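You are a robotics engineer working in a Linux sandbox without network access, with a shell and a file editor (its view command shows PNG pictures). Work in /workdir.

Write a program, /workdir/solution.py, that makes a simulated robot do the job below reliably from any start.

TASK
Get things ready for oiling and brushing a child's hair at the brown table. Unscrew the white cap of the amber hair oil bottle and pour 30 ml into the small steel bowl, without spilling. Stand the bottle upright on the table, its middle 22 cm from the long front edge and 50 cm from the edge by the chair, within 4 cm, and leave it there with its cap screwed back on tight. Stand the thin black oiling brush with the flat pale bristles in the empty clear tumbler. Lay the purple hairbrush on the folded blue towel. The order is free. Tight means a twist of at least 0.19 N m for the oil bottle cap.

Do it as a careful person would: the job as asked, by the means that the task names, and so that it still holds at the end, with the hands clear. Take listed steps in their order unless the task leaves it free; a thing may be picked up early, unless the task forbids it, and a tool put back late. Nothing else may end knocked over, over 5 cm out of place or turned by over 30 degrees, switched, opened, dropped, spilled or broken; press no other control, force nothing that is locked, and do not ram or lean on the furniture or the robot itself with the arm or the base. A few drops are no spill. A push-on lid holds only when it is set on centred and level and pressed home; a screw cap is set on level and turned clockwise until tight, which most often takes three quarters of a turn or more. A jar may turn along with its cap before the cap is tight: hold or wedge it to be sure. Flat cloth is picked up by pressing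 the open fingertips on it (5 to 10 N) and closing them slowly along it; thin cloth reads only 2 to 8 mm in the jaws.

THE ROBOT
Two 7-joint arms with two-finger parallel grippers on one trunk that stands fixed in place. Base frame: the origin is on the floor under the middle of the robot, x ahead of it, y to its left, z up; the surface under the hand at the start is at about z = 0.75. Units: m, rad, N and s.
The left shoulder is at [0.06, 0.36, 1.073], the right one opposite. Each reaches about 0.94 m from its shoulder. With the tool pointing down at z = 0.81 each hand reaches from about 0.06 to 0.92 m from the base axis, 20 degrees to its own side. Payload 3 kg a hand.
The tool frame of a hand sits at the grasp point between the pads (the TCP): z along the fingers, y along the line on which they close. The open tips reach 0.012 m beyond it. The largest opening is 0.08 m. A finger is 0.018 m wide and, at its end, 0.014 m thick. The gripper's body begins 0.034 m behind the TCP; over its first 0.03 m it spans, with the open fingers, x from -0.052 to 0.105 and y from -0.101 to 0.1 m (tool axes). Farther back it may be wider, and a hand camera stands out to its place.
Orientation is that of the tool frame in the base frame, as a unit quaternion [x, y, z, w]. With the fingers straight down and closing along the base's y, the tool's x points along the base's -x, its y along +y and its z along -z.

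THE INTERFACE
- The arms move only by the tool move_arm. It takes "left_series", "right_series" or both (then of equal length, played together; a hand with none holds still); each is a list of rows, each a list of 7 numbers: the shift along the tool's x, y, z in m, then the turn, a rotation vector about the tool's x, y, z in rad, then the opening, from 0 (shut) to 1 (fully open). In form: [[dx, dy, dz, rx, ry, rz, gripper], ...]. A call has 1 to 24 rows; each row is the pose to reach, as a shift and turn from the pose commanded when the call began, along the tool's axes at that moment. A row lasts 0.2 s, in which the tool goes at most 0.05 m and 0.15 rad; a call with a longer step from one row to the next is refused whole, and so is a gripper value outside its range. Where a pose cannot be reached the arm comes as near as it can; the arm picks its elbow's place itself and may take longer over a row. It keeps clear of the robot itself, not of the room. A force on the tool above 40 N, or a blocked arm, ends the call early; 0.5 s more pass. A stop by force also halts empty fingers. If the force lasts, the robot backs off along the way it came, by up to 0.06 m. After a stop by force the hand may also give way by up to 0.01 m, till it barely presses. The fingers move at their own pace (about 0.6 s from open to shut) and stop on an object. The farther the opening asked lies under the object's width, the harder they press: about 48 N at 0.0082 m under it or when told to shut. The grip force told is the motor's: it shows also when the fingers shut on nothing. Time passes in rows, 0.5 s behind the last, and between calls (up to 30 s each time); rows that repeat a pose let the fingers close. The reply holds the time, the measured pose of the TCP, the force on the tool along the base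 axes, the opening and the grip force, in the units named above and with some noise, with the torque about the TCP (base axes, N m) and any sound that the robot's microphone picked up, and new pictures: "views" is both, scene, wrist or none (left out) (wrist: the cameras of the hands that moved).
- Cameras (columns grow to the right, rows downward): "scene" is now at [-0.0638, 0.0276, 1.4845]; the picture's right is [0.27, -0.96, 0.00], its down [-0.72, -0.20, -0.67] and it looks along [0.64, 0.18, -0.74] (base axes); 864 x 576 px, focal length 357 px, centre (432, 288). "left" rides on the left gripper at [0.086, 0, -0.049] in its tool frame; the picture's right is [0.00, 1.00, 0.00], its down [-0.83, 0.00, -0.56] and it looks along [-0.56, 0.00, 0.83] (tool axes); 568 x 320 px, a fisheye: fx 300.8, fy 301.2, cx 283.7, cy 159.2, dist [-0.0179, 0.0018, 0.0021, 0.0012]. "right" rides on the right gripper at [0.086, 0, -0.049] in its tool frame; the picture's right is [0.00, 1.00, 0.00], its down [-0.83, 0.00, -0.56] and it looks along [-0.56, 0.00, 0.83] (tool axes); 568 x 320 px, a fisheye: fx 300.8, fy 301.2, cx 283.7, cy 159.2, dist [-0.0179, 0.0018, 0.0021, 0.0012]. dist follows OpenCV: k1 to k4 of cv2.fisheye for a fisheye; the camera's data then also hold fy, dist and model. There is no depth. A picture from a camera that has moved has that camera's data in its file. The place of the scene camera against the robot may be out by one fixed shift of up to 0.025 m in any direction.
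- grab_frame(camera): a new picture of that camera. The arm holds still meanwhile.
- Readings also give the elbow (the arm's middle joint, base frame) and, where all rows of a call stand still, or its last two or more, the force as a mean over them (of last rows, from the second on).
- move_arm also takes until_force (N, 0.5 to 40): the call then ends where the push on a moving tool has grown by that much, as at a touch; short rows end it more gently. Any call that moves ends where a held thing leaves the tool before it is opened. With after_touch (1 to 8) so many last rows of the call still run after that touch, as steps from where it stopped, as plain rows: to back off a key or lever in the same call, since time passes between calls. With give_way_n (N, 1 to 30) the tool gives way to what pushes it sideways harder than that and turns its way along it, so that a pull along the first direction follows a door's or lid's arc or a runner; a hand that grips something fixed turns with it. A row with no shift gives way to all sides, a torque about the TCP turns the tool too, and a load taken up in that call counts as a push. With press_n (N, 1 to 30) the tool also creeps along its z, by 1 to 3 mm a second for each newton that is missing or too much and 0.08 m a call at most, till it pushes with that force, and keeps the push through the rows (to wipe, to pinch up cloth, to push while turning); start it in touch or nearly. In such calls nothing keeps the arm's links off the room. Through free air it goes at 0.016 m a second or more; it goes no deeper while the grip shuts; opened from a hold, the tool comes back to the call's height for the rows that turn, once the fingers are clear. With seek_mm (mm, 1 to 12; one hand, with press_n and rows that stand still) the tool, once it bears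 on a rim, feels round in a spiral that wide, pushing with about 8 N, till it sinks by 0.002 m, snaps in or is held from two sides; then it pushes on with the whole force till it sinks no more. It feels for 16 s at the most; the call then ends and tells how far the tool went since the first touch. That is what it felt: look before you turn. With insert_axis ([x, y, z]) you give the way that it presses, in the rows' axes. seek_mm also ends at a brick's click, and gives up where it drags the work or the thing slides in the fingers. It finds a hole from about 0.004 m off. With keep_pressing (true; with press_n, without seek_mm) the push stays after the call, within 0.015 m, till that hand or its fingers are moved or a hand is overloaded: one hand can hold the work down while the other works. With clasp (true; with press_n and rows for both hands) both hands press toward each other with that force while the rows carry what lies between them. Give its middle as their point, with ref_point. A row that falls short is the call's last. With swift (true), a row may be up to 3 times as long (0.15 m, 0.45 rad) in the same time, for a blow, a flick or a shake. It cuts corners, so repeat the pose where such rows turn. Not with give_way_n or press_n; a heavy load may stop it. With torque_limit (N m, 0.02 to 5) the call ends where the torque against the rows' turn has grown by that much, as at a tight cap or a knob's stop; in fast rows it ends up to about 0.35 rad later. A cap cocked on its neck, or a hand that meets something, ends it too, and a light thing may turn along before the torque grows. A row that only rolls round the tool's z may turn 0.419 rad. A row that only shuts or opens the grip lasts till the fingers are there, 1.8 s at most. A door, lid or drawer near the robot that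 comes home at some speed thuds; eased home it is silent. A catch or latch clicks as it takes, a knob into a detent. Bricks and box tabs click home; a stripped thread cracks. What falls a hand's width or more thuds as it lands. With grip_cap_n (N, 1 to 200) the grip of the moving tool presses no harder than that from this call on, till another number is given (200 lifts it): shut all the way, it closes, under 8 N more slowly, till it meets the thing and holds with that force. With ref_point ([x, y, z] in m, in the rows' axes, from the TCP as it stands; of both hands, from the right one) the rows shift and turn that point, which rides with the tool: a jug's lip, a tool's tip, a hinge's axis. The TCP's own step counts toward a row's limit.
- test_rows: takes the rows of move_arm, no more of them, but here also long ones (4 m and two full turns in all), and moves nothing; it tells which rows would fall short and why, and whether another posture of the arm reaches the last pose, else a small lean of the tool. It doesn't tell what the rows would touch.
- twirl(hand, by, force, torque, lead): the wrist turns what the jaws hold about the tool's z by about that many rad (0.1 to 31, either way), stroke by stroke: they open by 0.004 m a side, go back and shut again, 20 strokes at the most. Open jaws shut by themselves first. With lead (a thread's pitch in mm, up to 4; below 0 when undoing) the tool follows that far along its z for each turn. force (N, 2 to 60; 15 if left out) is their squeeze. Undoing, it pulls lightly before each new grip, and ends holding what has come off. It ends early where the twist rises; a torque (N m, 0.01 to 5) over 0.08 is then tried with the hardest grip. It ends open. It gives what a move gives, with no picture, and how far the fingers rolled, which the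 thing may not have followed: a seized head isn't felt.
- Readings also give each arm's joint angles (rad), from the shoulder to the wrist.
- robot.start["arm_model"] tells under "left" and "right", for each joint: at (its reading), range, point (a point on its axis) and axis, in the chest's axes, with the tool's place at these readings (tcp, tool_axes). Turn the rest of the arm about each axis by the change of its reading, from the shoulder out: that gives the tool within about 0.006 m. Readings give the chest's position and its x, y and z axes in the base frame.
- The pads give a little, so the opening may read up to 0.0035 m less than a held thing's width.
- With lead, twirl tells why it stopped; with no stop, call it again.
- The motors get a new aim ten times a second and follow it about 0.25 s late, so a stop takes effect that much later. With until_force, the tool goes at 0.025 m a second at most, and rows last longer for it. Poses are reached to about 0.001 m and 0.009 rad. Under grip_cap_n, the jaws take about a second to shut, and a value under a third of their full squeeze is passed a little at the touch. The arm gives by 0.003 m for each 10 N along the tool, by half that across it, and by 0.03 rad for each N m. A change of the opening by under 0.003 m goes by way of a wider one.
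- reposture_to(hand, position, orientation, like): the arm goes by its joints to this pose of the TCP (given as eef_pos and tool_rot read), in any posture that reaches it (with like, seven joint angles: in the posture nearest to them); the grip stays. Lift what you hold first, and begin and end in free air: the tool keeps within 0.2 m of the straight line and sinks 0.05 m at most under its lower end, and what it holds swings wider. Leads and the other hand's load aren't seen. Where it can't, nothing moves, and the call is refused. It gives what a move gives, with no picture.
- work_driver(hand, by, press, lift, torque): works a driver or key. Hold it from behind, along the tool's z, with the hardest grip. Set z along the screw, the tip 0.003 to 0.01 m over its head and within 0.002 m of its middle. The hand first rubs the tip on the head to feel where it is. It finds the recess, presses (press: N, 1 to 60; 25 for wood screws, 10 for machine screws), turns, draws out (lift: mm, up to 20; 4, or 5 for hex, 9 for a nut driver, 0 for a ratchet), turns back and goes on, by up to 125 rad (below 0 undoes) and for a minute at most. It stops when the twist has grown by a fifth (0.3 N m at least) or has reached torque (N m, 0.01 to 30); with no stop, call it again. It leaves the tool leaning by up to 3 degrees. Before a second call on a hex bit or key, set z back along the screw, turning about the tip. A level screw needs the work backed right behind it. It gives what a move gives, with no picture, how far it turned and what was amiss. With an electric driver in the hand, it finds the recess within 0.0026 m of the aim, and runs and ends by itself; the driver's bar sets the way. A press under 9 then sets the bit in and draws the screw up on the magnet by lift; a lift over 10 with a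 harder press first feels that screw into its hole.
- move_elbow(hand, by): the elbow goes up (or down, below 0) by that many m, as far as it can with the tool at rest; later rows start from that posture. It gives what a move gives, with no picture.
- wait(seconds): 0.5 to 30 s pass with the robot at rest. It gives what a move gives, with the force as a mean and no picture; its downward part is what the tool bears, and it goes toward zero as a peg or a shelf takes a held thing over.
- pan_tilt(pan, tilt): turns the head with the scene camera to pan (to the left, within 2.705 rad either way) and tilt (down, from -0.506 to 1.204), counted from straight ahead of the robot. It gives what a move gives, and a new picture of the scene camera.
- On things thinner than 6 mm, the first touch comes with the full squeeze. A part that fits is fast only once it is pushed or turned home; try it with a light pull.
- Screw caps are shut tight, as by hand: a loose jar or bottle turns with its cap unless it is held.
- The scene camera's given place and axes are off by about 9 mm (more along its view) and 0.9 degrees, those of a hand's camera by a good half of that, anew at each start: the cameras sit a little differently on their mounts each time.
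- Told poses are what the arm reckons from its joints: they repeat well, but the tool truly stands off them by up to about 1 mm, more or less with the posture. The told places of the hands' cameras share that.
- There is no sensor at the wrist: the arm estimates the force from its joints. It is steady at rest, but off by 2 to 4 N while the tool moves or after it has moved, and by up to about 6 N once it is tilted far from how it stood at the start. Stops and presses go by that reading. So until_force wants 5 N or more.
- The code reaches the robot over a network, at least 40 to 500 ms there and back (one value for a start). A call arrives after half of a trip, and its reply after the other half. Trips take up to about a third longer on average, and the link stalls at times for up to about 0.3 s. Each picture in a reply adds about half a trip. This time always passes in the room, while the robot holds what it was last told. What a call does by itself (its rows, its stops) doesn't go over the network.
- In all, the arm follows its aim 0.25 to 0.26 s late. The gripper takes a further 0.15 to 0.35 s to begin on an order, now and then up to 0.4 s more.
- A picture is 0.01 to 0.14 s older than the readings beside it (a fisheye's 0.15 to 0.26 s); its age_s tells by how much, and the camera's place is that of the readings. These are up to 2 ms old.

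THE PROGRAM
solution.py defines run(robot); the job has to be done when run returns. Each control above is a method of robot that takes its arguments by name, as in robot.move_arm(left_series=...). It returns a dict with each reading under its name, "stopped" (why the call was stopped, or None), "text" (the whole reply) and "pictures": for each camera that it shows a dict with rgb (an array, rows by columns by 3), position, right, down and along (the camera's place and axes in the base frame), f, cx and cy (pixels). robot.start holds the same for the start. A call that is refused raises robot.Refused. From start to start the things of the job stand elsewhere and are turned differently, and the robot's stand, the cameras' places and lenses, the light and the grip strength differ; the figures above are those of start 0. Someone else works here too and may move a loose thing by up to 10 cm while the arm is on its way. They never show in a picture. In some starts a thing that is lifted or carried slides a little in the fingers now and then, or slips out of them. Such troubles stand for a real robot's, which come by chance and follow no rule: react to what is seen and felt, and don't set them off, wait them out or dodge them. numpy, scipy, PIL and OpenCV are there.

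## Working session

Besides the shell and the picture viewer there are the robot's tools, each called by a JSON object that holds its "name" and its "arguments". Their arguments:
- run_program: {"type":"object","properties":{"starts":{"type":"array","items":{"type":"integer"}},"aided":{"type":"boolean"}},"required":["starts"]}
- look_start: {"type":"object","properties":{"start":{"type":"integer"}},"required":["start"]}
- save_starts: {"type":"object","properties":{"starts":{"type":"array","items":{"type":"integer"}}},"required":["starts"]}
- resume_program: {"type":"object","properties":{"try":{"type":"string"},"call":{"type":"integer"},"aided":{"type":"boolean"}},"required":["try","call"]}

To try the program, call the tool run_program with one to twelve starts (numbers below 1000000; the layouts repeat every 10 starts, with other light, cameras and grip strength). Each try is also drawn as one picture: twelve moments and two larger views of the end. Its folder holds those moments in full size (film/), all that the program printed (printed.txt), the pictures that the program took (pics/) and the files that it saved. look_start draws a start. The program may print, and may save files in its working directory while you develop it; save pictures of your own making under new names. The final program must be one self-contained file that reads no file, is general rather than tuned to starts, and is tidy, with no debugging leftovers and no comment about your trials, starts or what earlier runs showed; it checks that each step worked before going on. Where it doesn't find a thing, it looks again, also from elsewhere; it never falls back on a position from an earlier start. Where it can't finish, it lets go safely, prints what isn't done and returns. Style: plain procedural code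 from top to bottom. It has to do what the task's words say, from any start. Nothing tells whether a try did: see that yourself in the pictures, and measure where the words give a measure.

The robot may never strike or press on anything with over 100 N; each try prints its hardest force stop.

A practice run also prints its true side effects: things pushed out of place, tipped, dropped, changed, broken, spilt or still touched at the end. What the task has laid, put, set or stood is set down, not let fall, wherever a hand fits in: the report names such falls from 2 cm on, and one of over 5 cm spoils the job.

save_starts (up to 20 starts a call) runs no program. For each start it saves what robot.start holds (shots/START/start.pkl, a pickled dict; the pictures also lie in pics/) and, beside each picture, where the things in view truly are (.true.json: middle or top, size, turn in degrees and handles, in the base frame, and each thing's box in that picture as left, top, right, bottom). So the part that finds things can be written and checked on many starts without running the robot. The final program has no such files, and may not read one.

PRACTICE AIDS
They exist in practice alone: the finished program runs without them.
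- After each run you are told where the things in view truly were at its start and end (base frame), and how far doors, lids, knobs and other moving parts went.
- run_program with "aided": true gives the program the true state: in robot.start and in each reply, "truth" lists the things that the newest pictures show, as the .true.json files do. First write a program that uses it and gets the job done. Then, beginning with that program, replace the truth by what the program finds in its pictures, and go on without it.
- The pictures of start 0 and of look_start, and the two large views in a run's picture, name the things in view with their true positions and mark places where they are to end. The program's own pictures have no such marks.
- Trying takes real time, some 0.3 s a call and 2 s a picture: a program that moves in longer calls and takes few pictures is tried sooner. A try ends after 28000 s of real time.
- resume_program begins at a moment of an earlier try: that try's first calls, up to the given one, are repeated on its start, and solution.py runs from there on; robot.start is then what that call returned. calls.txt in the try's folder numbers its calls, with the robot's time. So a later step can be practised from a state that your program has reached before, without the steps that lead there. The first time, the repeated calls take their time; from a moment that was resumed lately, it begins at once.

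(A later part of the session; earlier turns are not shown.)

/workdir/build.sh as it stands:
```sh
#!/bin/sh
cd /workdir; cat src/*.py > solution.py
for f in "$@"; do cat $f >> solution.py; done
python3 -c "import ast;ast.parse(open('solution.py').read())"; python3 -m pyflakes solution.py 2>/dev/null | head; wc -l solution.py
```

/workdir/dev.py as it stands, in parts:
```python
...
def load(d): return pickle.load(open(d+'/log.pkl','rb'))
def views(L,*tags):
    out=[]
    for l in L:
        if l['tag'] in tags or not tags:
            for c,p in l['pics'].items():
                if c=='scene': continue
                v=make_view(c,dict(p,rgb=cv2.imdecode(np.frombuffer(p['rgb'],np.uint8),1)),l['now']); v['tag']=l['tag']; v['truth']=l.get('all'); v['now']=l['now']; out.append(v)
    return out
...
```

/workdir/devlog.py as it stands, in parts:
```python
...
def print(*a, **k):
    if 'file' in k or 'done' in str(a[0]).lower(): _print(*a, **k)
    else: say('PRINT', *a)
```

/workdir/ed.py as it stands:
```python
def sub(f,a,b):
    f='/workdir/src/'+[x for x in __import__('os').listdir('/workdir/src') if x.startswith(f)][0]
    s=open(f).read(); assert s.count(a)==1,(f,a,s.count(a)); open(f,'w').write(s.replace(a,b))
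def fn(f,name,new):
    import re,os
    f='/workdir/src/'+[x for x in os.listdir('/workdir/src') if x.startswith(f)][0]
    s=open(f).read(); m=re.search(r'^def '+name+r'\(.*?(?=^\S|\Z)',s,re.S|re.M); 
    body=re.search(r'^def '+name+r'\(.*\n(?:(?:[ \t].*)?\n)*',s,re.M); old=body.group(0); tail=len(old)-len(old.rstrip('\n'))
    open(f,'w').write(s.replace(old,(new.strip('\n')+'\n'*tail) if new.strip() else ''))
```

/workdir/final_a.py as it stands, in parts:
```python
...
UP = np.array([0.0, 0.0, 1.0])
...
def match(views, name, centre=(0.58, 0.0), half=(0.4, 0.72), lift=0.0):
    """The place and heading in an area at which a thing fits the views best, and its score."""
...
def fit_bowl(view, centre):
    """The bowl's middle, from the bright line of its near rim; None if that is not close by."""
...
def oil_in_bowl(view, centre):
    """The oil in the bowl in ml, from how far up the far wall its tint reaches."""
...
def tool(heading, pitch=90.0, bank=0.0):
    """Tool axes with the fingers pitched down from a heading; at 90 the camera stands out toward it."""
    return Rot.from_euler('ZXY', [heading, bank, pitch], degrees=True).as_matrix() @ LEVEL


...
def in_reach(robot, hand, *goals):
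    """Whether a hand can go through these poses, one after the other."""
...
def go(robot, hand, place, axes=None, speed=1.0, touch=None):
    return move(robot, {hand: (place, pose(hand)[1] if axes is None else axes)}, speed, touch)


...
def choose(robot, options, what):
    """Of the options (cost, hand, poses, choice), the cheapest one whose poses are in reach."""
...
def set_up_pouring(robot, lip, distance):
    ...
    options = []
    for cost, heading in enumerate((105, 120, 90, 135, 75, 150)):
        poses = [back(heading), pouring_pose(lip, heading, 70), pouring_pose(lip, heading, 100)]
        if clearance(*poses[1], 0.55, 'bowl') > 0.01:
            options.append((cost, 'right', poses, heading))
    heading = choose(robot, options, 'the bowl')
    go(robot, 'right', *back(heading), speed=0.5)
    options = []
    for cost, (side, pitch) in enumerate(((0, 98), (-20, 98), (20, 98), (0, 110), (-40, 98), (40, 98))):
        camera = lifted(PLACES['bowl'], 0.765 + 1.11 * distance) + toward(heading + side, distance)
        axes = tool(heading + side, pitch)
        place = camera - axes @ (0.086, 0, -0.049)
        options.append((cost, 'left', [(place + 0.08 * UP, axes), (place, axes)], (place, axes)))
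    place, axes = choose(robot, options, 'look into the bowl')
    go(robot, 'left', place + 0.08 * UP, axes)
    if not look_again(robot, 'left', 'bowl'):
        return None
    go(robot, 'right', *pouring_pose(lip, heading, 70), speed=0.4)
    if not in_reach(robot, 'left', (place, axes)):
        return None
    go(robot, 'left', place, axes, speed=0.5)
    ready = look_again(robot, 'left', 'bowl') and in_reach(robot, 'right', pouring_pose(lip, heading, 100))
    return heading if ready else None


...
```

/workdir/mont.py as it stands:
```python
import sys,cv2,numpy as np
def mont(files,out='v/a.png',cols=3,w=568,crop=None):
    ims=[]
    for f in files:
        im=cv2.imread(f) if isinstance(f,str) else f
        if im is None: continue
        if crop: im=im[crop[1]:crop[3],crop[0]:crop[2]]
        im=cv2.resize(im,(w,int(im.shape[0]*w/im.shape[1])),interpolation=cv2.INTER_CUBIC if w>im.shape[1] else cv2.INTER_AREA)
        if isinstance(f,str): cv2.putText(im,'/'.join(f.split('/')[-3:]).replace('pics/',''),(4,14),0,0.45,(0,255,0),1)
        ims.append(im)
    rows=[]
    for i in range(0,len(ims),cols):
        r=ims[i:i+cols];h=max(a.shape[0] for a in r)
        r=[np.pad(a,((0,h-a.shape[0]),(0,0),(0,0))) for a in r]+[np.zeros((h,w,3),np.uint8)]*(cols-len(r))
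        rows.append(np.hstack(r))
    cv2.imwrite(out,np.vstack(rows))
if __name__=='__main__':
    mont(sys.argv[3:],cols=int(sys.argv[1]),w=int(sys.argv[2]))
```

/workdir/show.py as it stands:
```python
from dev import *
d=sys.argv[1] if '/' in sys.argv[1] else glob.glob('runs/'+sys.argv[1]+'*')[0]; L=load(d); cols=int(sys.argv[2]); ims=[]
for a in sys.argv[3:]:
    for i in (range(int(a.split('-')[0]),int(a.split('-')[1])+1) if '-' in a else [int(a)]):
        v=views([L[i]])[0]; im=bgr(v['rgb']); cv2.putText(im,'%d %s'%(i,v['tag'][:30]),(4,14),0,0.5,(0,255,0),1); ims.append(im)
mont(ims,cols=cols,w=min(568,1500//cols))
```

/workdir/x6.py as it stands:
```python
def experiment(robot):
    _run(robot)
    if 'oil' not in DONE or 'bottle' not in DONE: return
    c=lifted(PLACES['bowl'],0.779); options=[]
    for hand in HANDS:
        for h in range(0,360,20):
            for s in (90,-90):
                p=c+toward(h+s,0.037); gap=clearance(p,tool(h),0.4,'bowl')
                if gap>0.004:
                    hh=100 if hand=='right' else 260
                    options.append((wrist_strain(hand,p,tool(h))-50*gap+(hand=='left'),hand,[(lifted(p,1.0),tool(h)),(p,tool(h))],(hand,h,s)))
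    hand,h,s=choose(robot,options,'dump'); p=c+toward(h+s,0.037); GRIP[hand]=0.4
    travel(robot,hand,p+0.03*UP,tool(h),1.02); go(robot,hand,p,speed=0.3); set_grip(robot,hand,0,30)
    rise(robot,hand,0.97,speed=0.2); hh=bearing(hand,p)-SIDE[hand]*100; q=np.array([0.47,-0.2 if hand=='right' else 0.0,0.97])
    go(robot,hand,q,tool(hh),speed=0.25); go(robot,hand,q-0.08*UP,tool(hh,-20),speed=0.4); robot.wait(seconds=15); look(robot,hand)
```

```bash
cd /workdir && cp final_a.py solution.py && grep -v STOP runs/039*/dev.txt | cut -c1-260; ls runs/039*/
```

```text
 296.7 [ 0.3453 -0.3579  0.8274] [105.0226  69.7914  19.7836] [ 0.3115 -0.1852  0.9282] [-254.8552   98.0782    0.174 ]
 296.7 lip [ 0.0884 -0.0008  0.0019]
 317.5 0 98 0.18 reach100=True 87:0.8 88:0.9 89:0.8 90:0.8 91:0.9 92:0.8 93:2.1 94:2.2 95:1.4 96:0.8 97:0.8 98:0.9 99:0.8 100:0.8 101:1.4 102:1.2 103:0.8
 317.5     [0.1689, 0.2271, 1.3511] [0.1308, -0.3781, 1.3911] [0.663, 0.316, 0.48, 2.135, -0.202, 0.595, -0.04] [1.141, -0.087, -1.051, 2.803, -0.529, 0.773, 1.827] [0.3, -1.4, 1.2] [0.7, 0.3, -0.4]
 342.5 0 98 0.21 reach100=True 87:0.9 88:0.8 89:0.8 90:0.9 91:0.8 92:0.9 93:0.8 94:0.8 95:1.4 96:0.9 97:1.3 98:1.2 99:1.1 100:1.2 101:0.8 102:1.3 103:1.3
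 342.5     [0.138, 0.255, 1.3721] [0.1241, -0.3318, 1.3919] [0.614, 0.171, 0.52, 2.224, -0.108, 0.639, -0.099] [2.386, 0.077, -2.251, 2.819, -0.323, 0.712, 1.67] [0.9, 0.2, 1.4] [-0.4, 0.9, 0.2]
 364.8 20 98 0.18 reach100=True 87:0.8 88:0.9 89:0.8 90:0.9 91:1.0 92:0.8 93:2.0 94:0.8 95:0.8 96:0.9 97:0.8 98:0.9 99:0.8 100:0.8 101:0.9 102:0.8 103:1.0
 364.8     [0.1561, 0.2179, 1.3511] [0.134, -0.407, 1.3879] [0.773, 0.311, 0.429, 2.126, -0.276, 0.607, 0.429] [1.417, -0.168, -1.349, 2.793, -0.634, 0.815, 1.909] [0.4, 0.5, 2.4] [-0.7, 0.6, 0.1]
 387.4 -20 98 0.18 reach100=True 87:0.8 88:0.9 89:0.8 90:0.8 91:0.9 92:0.8 93:1.0 94:1.0 95:0.8 96:0.9 97:0.9 98:0.9 99:1.0 100:0.9 101:0.8 102:0.9 103:0.9
 387.4     [0.193, 0.232, 1.3418] [0.1338, -0.407, 1.388] [0.518, 0.374, 0.579, 2.073, -0.202, 0.644, -0.449] [1.419, -0.169, -1.349, 2.791, -0.635, 0.822, 1.906] [1.3, 1.2, 1.4] [-1.0, 1.2, -0.8]
 409.2 0 110 0.18 reach100=True 87:0.8 88:0.8 89:0.9 90:0.8 91:0.9 92:0.8 93:0.8 94:0.9 95:0.8 96:0.9 97:1.0 98:0.8 99:0.9 100:0.8 101:0.9 102:0.8 103:0.8
 409.2     [0.1598, 0.2421, 1.3599] [0.1351, -0.4099, 1.3869] [0.593, 0.258, 0.536, 2.248, -0.166, 0.335, -0.068] [1.431, -0.176, -1.37, 2.791, -0.644, 0.817, 1.909] [0.9, -0.3, 0.7] [-1.2, 0.8, 0.0]
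 429.9 20 110 0.18 reach100=True 87:0.8 88:0.9 89:0.8 90:0.8 91:0.9 92:0.8 93:0.9 94:0.8 95:0.8 96:0.9 97:0.8 98:0.9 99:0.8 100:0.8 101:0.9 102:0.8 103:0.9
 429.9     [0.139, 0.229, 1.3619] [0.1339, -0.4171, 1.386] [0.853, 0.239, 0.328, 2.229, -0.421, 0.374, 0.569] [1.429, -0.197, -1.377, 2.793, -0.665, 0.829, 1.923] [1.0, -1.5, 2.4] [-1.1, 1.5, -0.1]
 432.8 END set()
calls.txt
dev.txt
film
film.png
log.pkl
near.png
pics
printed.txt
solution.py
```

View /workdir/runs/039_start68/near.png

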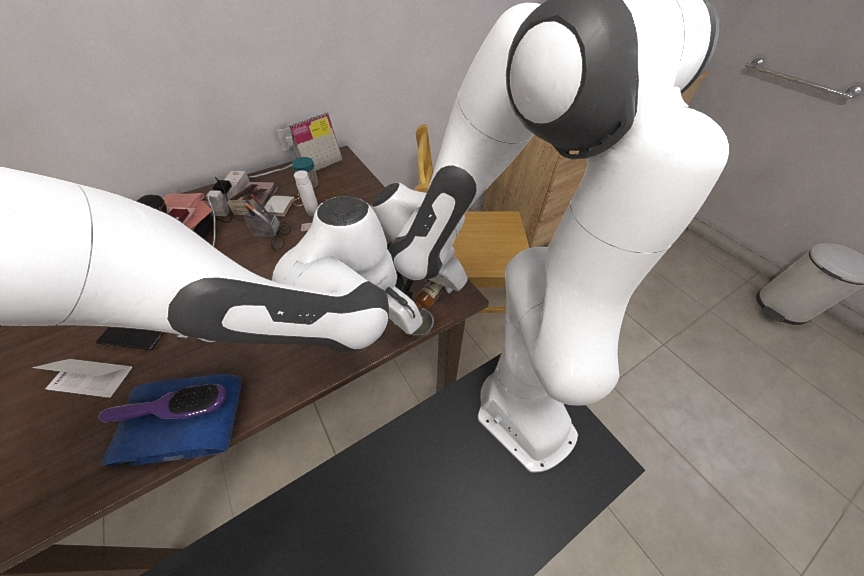

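```bash
cd /workdir && python3 - <<'E'
from dev import *
V=views(load('runs/039_start68'))
for v in V:
    p,s=match([v],'bowl',(0.331,-0.27),0.02); c=fit_bowl(v,p[:2]); print(p,round(float(s),2),c, None if c is None else round(oil_in_bowl(v,c),1))
E
python3 show.py 039_start68 2 1 2 4 5
```

```text
[ 0.328 -0.262  0.   ] 0.51 [ 0.3253 -0.2657] 38.5
[ 0.33  -0.262  0.   ] 0.55 [ 0.325  -0.2649] 36.5
[ 0.326 -0.264  0.   ] 0.78 [ 0.3259 -0.2663] 37.5
[ 0.333 -0.262  0.   ] 0.55 [ 0.3274 -0.2638] 47.4
[ 0.329 -0.262  0.   ] 0.55 [ 0.3256 -0.2658] 41.6
[ 0.326 -0.264  0.   ] 0.8 [ 0.3262 -0.2667] 33.0
```

View /workdir/v/a.png

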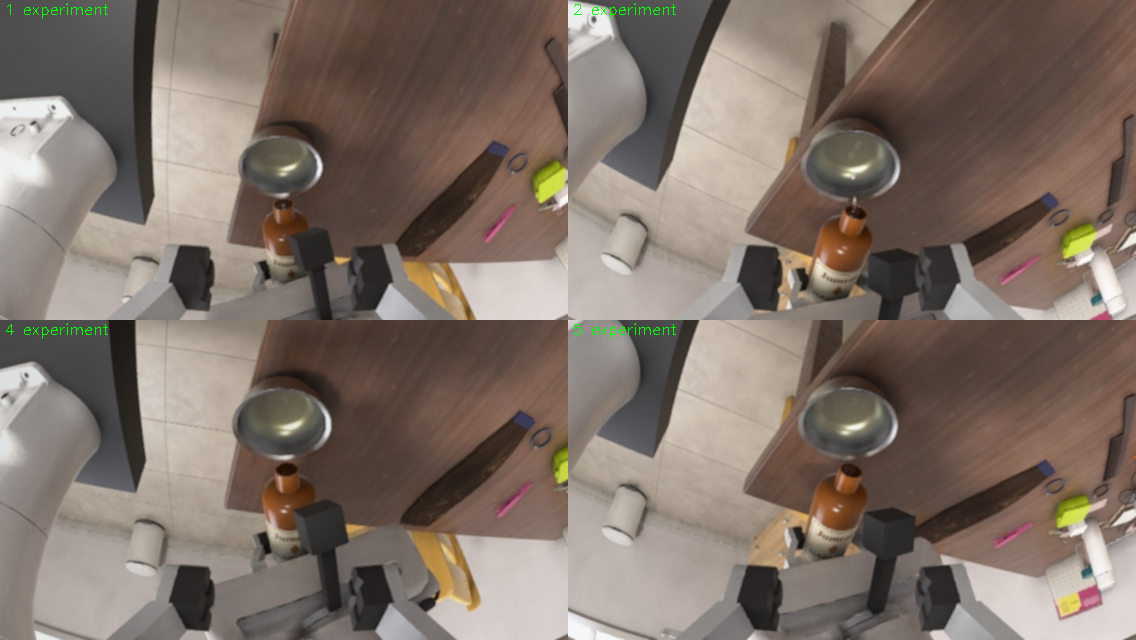

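```bash
cd /workdir && cp -r src src_038 && python3 - <<'E'
from ed import *
sub('h', """((0, 98), (-20, 98), (20, 98), (0, 110), (-40, 98), (40, 98))""", """((0, 108), (0, 98), (-20, 108), (20, 108), (-40, 98), (40, 98))""")
sub('h', """        options.append((cost, 'left', [(place + 0.08 * UP, axes), (place, axes)], (place, axes)))
    place, axes = choose(robot, options, 'look into the bowl')
    go(robot, 'left', place + 0.08 * UP, axes)
""", """        poses = [(place + 0.065 * UP, tool(heading + side, 98)), (place, axes)]
        options.append((cost, 'left', poses, poses))
    high, low = choose(robot, options, 'look into the bowl')
    go(robot, 'left', *high)
""")
sub('h', """    if not in_reach(robot, 'left', (place, axes)):
        return None
    go(robot, 'left', place, axes, speed=0.5)
""", """    if not in_reach(robot, 'left', low):
        return None
    go(robot, 'left', *low, speed=0.5)
""")
E
sed -i 's/^    _run(robot)$/    DONE.update(("hairbrush","oiling brush")); _run(robot); HELD.clear()/' x6.py && sed -i 's/^NAMES = /NAMES = /' devlog.py && ./build.sh devlog.py x6.py
```

```text
1809 solution.py
```

{"name": "run_program", "arguments": {"starts": [68,57,4,6], "aided": true}}

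```text
start 68: the program ran to its end; ended at 411 s after 229 calls; force stops 0; side effects: oil bowl tipped; spilled 28 ml or g; oil bowl was pushed out of place; oil bowl is still touched; something was spilt; picture: runs/040_start68/film.png
truly, at the start (base frame, m): hair oil bottle middle [0.537, -0.007, 0.811], turned -4.0 degrees; steel oil bowl middle [0.331, -0.27, 0.769], turned 73.0 degrees; table front strip top [0.428, 0.14, 0.75], turned -90.0 degrees; oiling brush middle [0.498, -0.328, 0.754], turned 67.0 degrees; tumbler middle [0.716, 0.161, 0.796], turned 5.0 degrees; hairbrush middle [0.384, -0.011, 0.77], turned -77.0 degrees; folded hand towel middle [0.402, 0.279, 0.777], turned 66.0 degrees; oil bottle cap middle [0.537, -0.007, 0.869], turned -4.0 degrees; hair piece middle [0.61, -0.325, 0.753], its own corners [[0.591, -0.185, 0.753], [0.571, -0.425, 0.753], [0.643, -0.465, 0.753], [0.629, -0.185, 0.753]], 100% lying open; hair band middle [0.675, -0.203, 0.752]; charging plug middle [0.624, 0.245, 0.753], turned 141.0 degrees; pin box lid middle [0.778, -0.208, 0.774], turned to -0.0 degrees (shut 0.0, open 115.0); dressing comb middle [0.67, -0.078, 0.752], turned -20.0 degrees; pin box middle [0.778, -0.207, 0.76], turned -34.0 degrees; section clip jaw middle [0.77, -0.34, 0.758], turned to -0.0 degrees (shut 0.0, open 26.0); section clip middle [0.77, -0.335, 0.751], turned -86.0 degrees
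truly, at the end (base frame, m): hair oil bottle middle [0.52, 0.013, 0.811], turned -4.0 degrees; steel oil bowl middle [0.496, -0.175, 0.894], turned 100.0 degrees; table front strip top [0.428, 0.14, 0.75], turned -90.0 degrees; oiling brush middle [0.498, -0.328, 0.754], turned 67.0 degrees; tumbler middle [0.716, 0.161, 0.796], turned 5.0 degrees; hairbrush middle [0.384, -0.011, 0.77], turned -77.0 degrees; folded hand towel middle [0.402, 0.279, 0.777], turned 66.0 degrees; oil bottle cap middle [0.52, 0.013, 0.869], turned -92.0 degrees; hair piece middle [0.61, -0.325, 0.753], its own corners [[0.591, -0.185, 0.753], [0.571, -0.425, 0.753], [0.643, -0.465, 0.753], [0.629, -0.185, 0.753]], 100% lying open; hair band middle [0.675, -0.203, 0.752]; dressing comb middle [0.67, -0.078, 0.752], turned -20.0 degrees; pin box lid middle [0.778, -0.208, 0.774], turned to -0.0 degrees (shut 0.0, open 115.0); pin box middle [0.778, -0.207, 0.76], turned -34.0 degrees; orange hair clip jaw middle [0.739, -0.037, 0.758], turned to -0.0 degrees (shut 0.0, open 26.0); orange hair clip middle [0.738, -0.035, 0.751], turned -61.0 degrees; section clip jaw middle [0.77, -0.34, 0.758], turned to -0.0 degrees (shut 0.0, open 26.0)
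truly, parts that move: pin box lid turns from 0 (shut) to 115 (open) degrees: -0 at the start, -0 to -0 on the way, -0 at the end; section clip jaw turns from 0 (shut) to 26 (open) degrees: -0 at the start, -0 to -0 on the way, -0 at the end; card wallet flap turns from 0 (shut) to 170 (open) degrees: -0 at the start, -0 to -0 on the way, -0 at the end; orange hair clip jaw turns from 0 (shut) to 26 (open) degrees: -0 at the start, -0 to -0 on the way, -0 at the end; trinket box lid turns from 0 (shut) to 105 (open) degrees: -0 at the start, -0 to -0 on the way, -0 at the end; radio tuning knob turns from 0 (shut) to 270 (open) degrees: 0 at the start, 0 to 0 on the way, 0 at the end
All done.

start 57: the program ran to its end; ended at 398 s after 240 calls; force stops 0; side effects: oil bowl tipped; spilled 31 ml or g; oil bowl was pushed out of place; oil bowl is still touched; something was spilt; picture: runs/040_start57/film.png
truly, at the start (base frame, m): hair oil bottle middle [0.511, -0.007, 0.811], turned -112.0 degrees; steel oil bowl middle [0.36, -0.246, 0.769], turned -2.0 degrees; table front strip top [0.428, 0.09, 0.75], turned -90.0 degrees; oiling brush middle [0.45, -0.352, 0.754], turned 90.0 degrees; tumbler middle [0.67, 0.103, 0.796], turned -100.0 degrees; hairbrush middle [0.381, -0.05, 0.77], turned -90.0 degrees; folded hand towel middle [0.391, 0.3, 0.777], turned 3.0 degrees; oil bottle cap middle [0.511, -0.007, 0.869], turned -112.0 degrees; charging plug middle [0.624, 0.195, 0.753], turned 141.0 degrees; folded notice middle [0.624, 0.393, 0.765], its own corners [[0.54, 0.358, 0.75], [0.56, 0.342, 0.807], [0.661, 0.466, 0.807], [0.641, 0.482, 0.75]], 53% lying open; phone middle [0.696, 0.302, 0.754], turned 141.0 degrees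; hair band middle [0.675, -0.253, 0.752]; hair piece middle [0.61, -0.375, 0.753], its own corners [[0.591, -0.235, 0.753], [0.571, -0.475, 0.753], [0.643, -0.515, 0.753], [0.629, -0.235, 0.753]], 100% lying open; dressing comb middle [0.67, -0.128, 0.752], turned -20.0 degrees; pin box lid middle [0.778, -0.258, 0.774], turned to -0.0 degrees (shut 0.0, open 115.0); pin box middle [0.778, -0.257, 0.76], turned -34.0 degrees
truly, at the end (base frame, m): hair oil bottle middle [0.522, -0.037, 0.811], turned -110.0 degrees; steel oil bowl middle [0.495, -0.173, 0.894], turned -156.0 degrees; table front strip top [0.428, 0.09, 0.75], turned -90.0 degrees; oiling brush middle [0.45, -0.352, 0.754], turned 90.0 degrees; tumbler middle [0.67, 0.103, 0.796], turned -100.0 degrees; hairbrush middle [0.381, -0.05, 0.77], turned -90.0 degrees; folded hand towel middle [0.391, 0.3, 0.777], turned 3.0 degrees; oil bottle cap middle [0.522, -0.037, 0.869], turned 163.0 degrees; hair band middle [0.675, -0.253, 0.752]; dressing comb middle [0.67, -0.128, 0.752], turned -20.0 degrees; hair piece middle [0.61, -0.375, 0.753], its own corners [[0.591, -0.235, 0.753], [0.571, -0.475, 0.753], [0.643, -0.515, 0.753], [0.629, -0.235, 0.753]], 100% lying open; orange hair clip jaw middle [0.739, -0.087, 0.758], turned to -0.0 degrees (shut 0.0, open 26.0); orange hair clip middle [0.738, -0.085, 0.751], turned -61.0 degrees; pin box lid middle [0.778, -0.258, 0.774], turned to -0.0 degrees (shut 0.0, open 115.0); pin box middle [0.778, -0.257, 0.76], turned -34.0 degrees; hair band middle [0.795, -0.189, 0.752]
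truly, parts that move: pin box lid turns from 0 (shut) to 115 (open) degrees: -0 at the start, -0 to -0 on the way, -0 at the end; orange hair clip jaw turns from 0 (shut) to 26 (open) degrees: -0 at the start, -0 to -0 on the way, -0 at the end; section clip jaw turns from 0 (shut) to 26 (open) degrees: -0 at the start, -0 to -0 on the way, -0 at the end; card wallet flap turns from 0 (shut) to 170 (open) degrees: -0 at the start, -0 to -0 on the way, -0 at the end; trinket box lid turns from 0 (shut) to 105 (open) degrees: -0 at the start, -0 to -0 on the way, -0 at the end; radio tuning knob turns from 0 (shut) to 270 (open) degrees: 0 at the start, 0 to 0 on the way, 0 at the end
All done.

start 4: the program ran to its end; ended at 437 s after 207 calls; force stops 0; side effects: oil bowl tipped; spilled 30 ml or g; oil bowl was pushed out of place; oil bowl is still touched; something was spilt; picture: runs/040_start4/film.png
truly, at the start (base frame, m): hair oil bottle middle [0.507, 0.04, 0.811], turned 70.0 degrees; steel oil bowl middle [0.506, -0.086, 0.769], turned -77.0 degrees; table front strip top [0.428, 0.19, 0.75], turned -90.0 degrees; oiling brush middle [0.407, -0.222, 0.754], turned 80.0 degrees; tumbler middle [0.803, 0.098, 0.796], turned -66.0 degrees; hairbrush middle [0.39, 0.043, 0.77], turned 92.0 degrees; folded hand towel middle [0.44, 0.33, 0.777], turned -90.0 degrees; oil bottle cap middle [0.507, 0.04, 0.869], turned 70.0 degrees; hair piece middle [0.61, -0.275, 0.753], its own corners [[0.591, -0.135, 0.753], [0.571, -0.375, 0.753], [0.643, -0.415, 0.753], [0.629, -0.135, 0.753]], 100% lying open; hair band middle [0.675, -0.153, 0.752]; pin box lid middle [0.778, -0.158, 0.774], turned to -0.0 degrees (shut 0.0, open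 115.0); section clip jaw middle [0.77, -0.29, 0.758], turned to -0.0 degrees (shut 0.0, open 26.0); section clip middle [0.77, -0.285, 0.751], turned -86.0 degrees; talc bottle cap middle [0.922, -0.153, 0.889], turned -36.0 degrees; pin box middle [0.778, -0.157, 0.76], turned -34.0 degrees; charging plug middle [0.624, 0.295, 0.753], turned 141.0 degrees
truly, at the end (base frame, m): hair oil bottle middle [0.518, 0.064, 0.811], turned 72.0 degrees; steel oil bowl middle [0.436, -0.215, 0.894], turned -109.0 degrees; table front strip top [0.428, 0.19, 0.75], turned -90.0 degrees; oiling brush middle [0.407, -0.222, 0.754], turned 80.0 degrees; tumbler middle [0.803, 0.098, 0.796], turned -66.0 degrees; hairbrush middle [0.39, 0.043, 0.77], turned 92.0 degrees; folded hand towel middle [0.44, 0.33, 0.777], turned -90.0 degrees; hair piece middle [0.61, -0.275, 0.753], its own corners [[0.591, -0.135, 0.753], [0.571, -0.375, 0.753], [0.643, -0.415, 0.753], [0.629, -0.135, 0.753]], 100% lying open; hair band middle [0.675, -0.153, 0.752]; oil bottle cap middle [0.518, 0.064, 0.869], turned -17.0 degrees; dressing comb middle [0.67, -0.028, 0.752], turned -20.0 degrees; pin box lid middle [0.778, -0.158, 0.774], turned to -0.0 degrees (shut 0.0, open 115.0); pin box middle [0.778, -0.157, 0.76], turned -34.0 degrees; section clip jaw middle [0.77, -0.29, 0.758], turned to -0.0 degrees (shut 0.0, open 26.0); section clip middle [0.77, -0.285, 0.751], turned -86.0 degrees; orange hair clip jaw middle [0.739, 0.013, 0.758], turned to -0.0 degrees (shut 0.0, open 26.0)
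truly, parts that move: pin box lid turns from 0 (shut) to 115 (open) degrees: -0 at the start, -0 to -0 on the way, -0 at the end; section clip jaw turns from 0 (shut) to 26 (open) degrees: -0 at the start, -0 to -0 on the way, -0 at the end; card wallet flap turns from 0 (shut) to 170 (open) degrees: -0 at the start, -0 to -0 on the way, -0 at the end; orange hair clip jaw turns from 0 (shut) to 26 (open) degrees: -0 at the start, -0 to -0 on the way, -0 at the end
All done.

start 6: the program ran to its end; ended at 392 s after 240 calls; force stops 0; side effects: oil bowl tipped; spilled 30 ml or g; oil bowl was pushed out of place; oil bowl is still touched; something was spilt; picture: runs/040_start6/film.png
truly, at the start (base frame, m): hair oil bottle middle [0.492, 0.088, 0.811], turned 151.0 degrees; steel oil bowl middle [0.507, -0.214, 0.769], turned -78.0 degrees; table front strip top [0.478, 0.14, 0.75], turned -90.0 degrees; oiling brush middle [0.512, -0.378, 0.754], turned -9.0 degrees; tumbler middle [0.808, 0.182, 0.796], turned -58.0 degrees; hairbrush middle [0.385, -0.143, 0.77], turned -86.0 degrees; folded hand towel middle [0.458, 0.314, 0.777], turned -108.0 degrees; oil bottle cap middle [0.492, 0.088, 0.869], turned 151.0 degrees; hair piece middle [0.66, -0.325, 0.753], its own corners [[0.641, -0.185, 0.753], [0.621, -0.425, 0.753], [0.693, -0.465, 0.753], [0.679, -0.185, 0.753]], 100% lying open; charging plug middle [0.674, 0.245, 0.753], turned 141.0 degrees; hair band middle [0.725, -0.202, 0.752]; folded notice middle [0.673, 0.444, 0.765], its own corners [[0.59, 0.408, 0.75], [0.61, 0.392, 0.807], [0.711, 0.516, 0.807], [0.691, 0.533, 0.75]], 53% lying open; phone middle [0.746, 0.353, 0.754], turned 141.0 degrees
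truly, at the end (base frame, m): hair oil bottle middle [0.568, 0.012, 0.811], turned 150.0 degrees; steel oil bowl middle [0.496, -0.174, 0.894], turned -127.0 degrees; table front strip top [0.478, 0.14, 0.75], turned -90.0 degrees; oiling brush middle [0.512, -0.378, 0.754], turned -9.0 degrees; tumbler middle [0.808, 0.182, 0.796], turned -58.0 degrees; hairbrush middle [0.385, -0.143, 0.77], turned -86.0 degrees; folded hand towel middle [0.458, 0.314, 0.777], turned -108.0 degrees; oil bottle cap middle [0.568, 0.012, 0.869], turned 61.0 degrees; hair piece middle [0.66, -0.325, 0.753], its own corners [[0.641, -0.185, 0.753], [0.621, -0.425, 0.753], [0.693, -0.465, 0.753], [0.679, -0.185, 0.753]], 100% lying open; hair band middle [0.725, -0.202, 0.752]; dressing comb middle [0.72, -0.078, 0.752], turned -19.0 degrees; pin box lid middle [0.828, -0.207, 0.774], turned to -0.0 degrees (shut 0.0, open 115.0); pin box middle [0.828, -0.207, 0.76], turned -33.0 degrees; orange hair clip jaw middle [0.789, -0.037, 0.758], turned to -0.0 degrees (shut 0.0, open 26.0); orange hair clip middle [0.788, -0.035, 0.751], turned -61.0 degrees; section clip jaw middle [0.82, -0.34, 0.758], turned to -0.0 degrees (shut 0.0, open 26.0)
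truly, parts that move: pin box lid turns from 0 (shut) to 115 (open) degrees: -0 at the start, -0 to -0 on the way, -0 at the end; section clip jaw turns from 0 (shut) to 26 (open) degrees: -0 at the start, -0 to -0 on the way, -0 at the end; orange hair clip jaw turns from 0 (shut) to 26 (open) degrees: -0 at the start, -0 to -0 on the way, -0 at the end; card wallet flap turns from 0 (shut) to 170 (open) degrees: -0 at the start, -0 to -0 on the way, -0 at the end
All done.
```

```bash
cd /workdir && grep -E 'PRINT|blocked' runs/040_*/dev.txt | head -30; ./build.sh; awk 'length>120' solution.py | head; wc -l solution.py; diff solution.py final_a.py; cp solution.py final_b.py
```

```text
1728 solution.py
1728 solution.py
1440c1440
<     for cost, (side, pitch) in enumerate(((0, 108), (0, 98), (-20, 108), (20, 108), (-40, 98), (40, 98))):
---
>     for cost, (side, pitch) in enumerate(((0, 98), (-20, 98), (20, 98), (0, 110), (-40, 98), (40, 98))):
1444,1447c1444,1446
<         poses = [(place + 0.065 * UP, tool(heading + side, 98)), (place, axes)]
<         options.append((cost, 'left', poses, poses))
<     high, low = choose(robot, options, 'look into the bowl')
<     go(robot, 'left', *high)
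---
>         options.append((cost, 'left', [(place + 0.08 * UP, axes), (place, axes)], (place, axes)))
>     place, axes = choose(robot, options, 'look into the bowl')
>     go(robot, 'left', place + 0.08 * UP, axes)
1451c1450
<     if not in_reach(robot, 'left', low):
---
>     if not in_reach(robot, 'left', (place, axes)):
1453c1452
<     go(robot, 'left', *low, speed=0.5)
---
>     go(robot, 'left', place, axes, speed=0.5)
```

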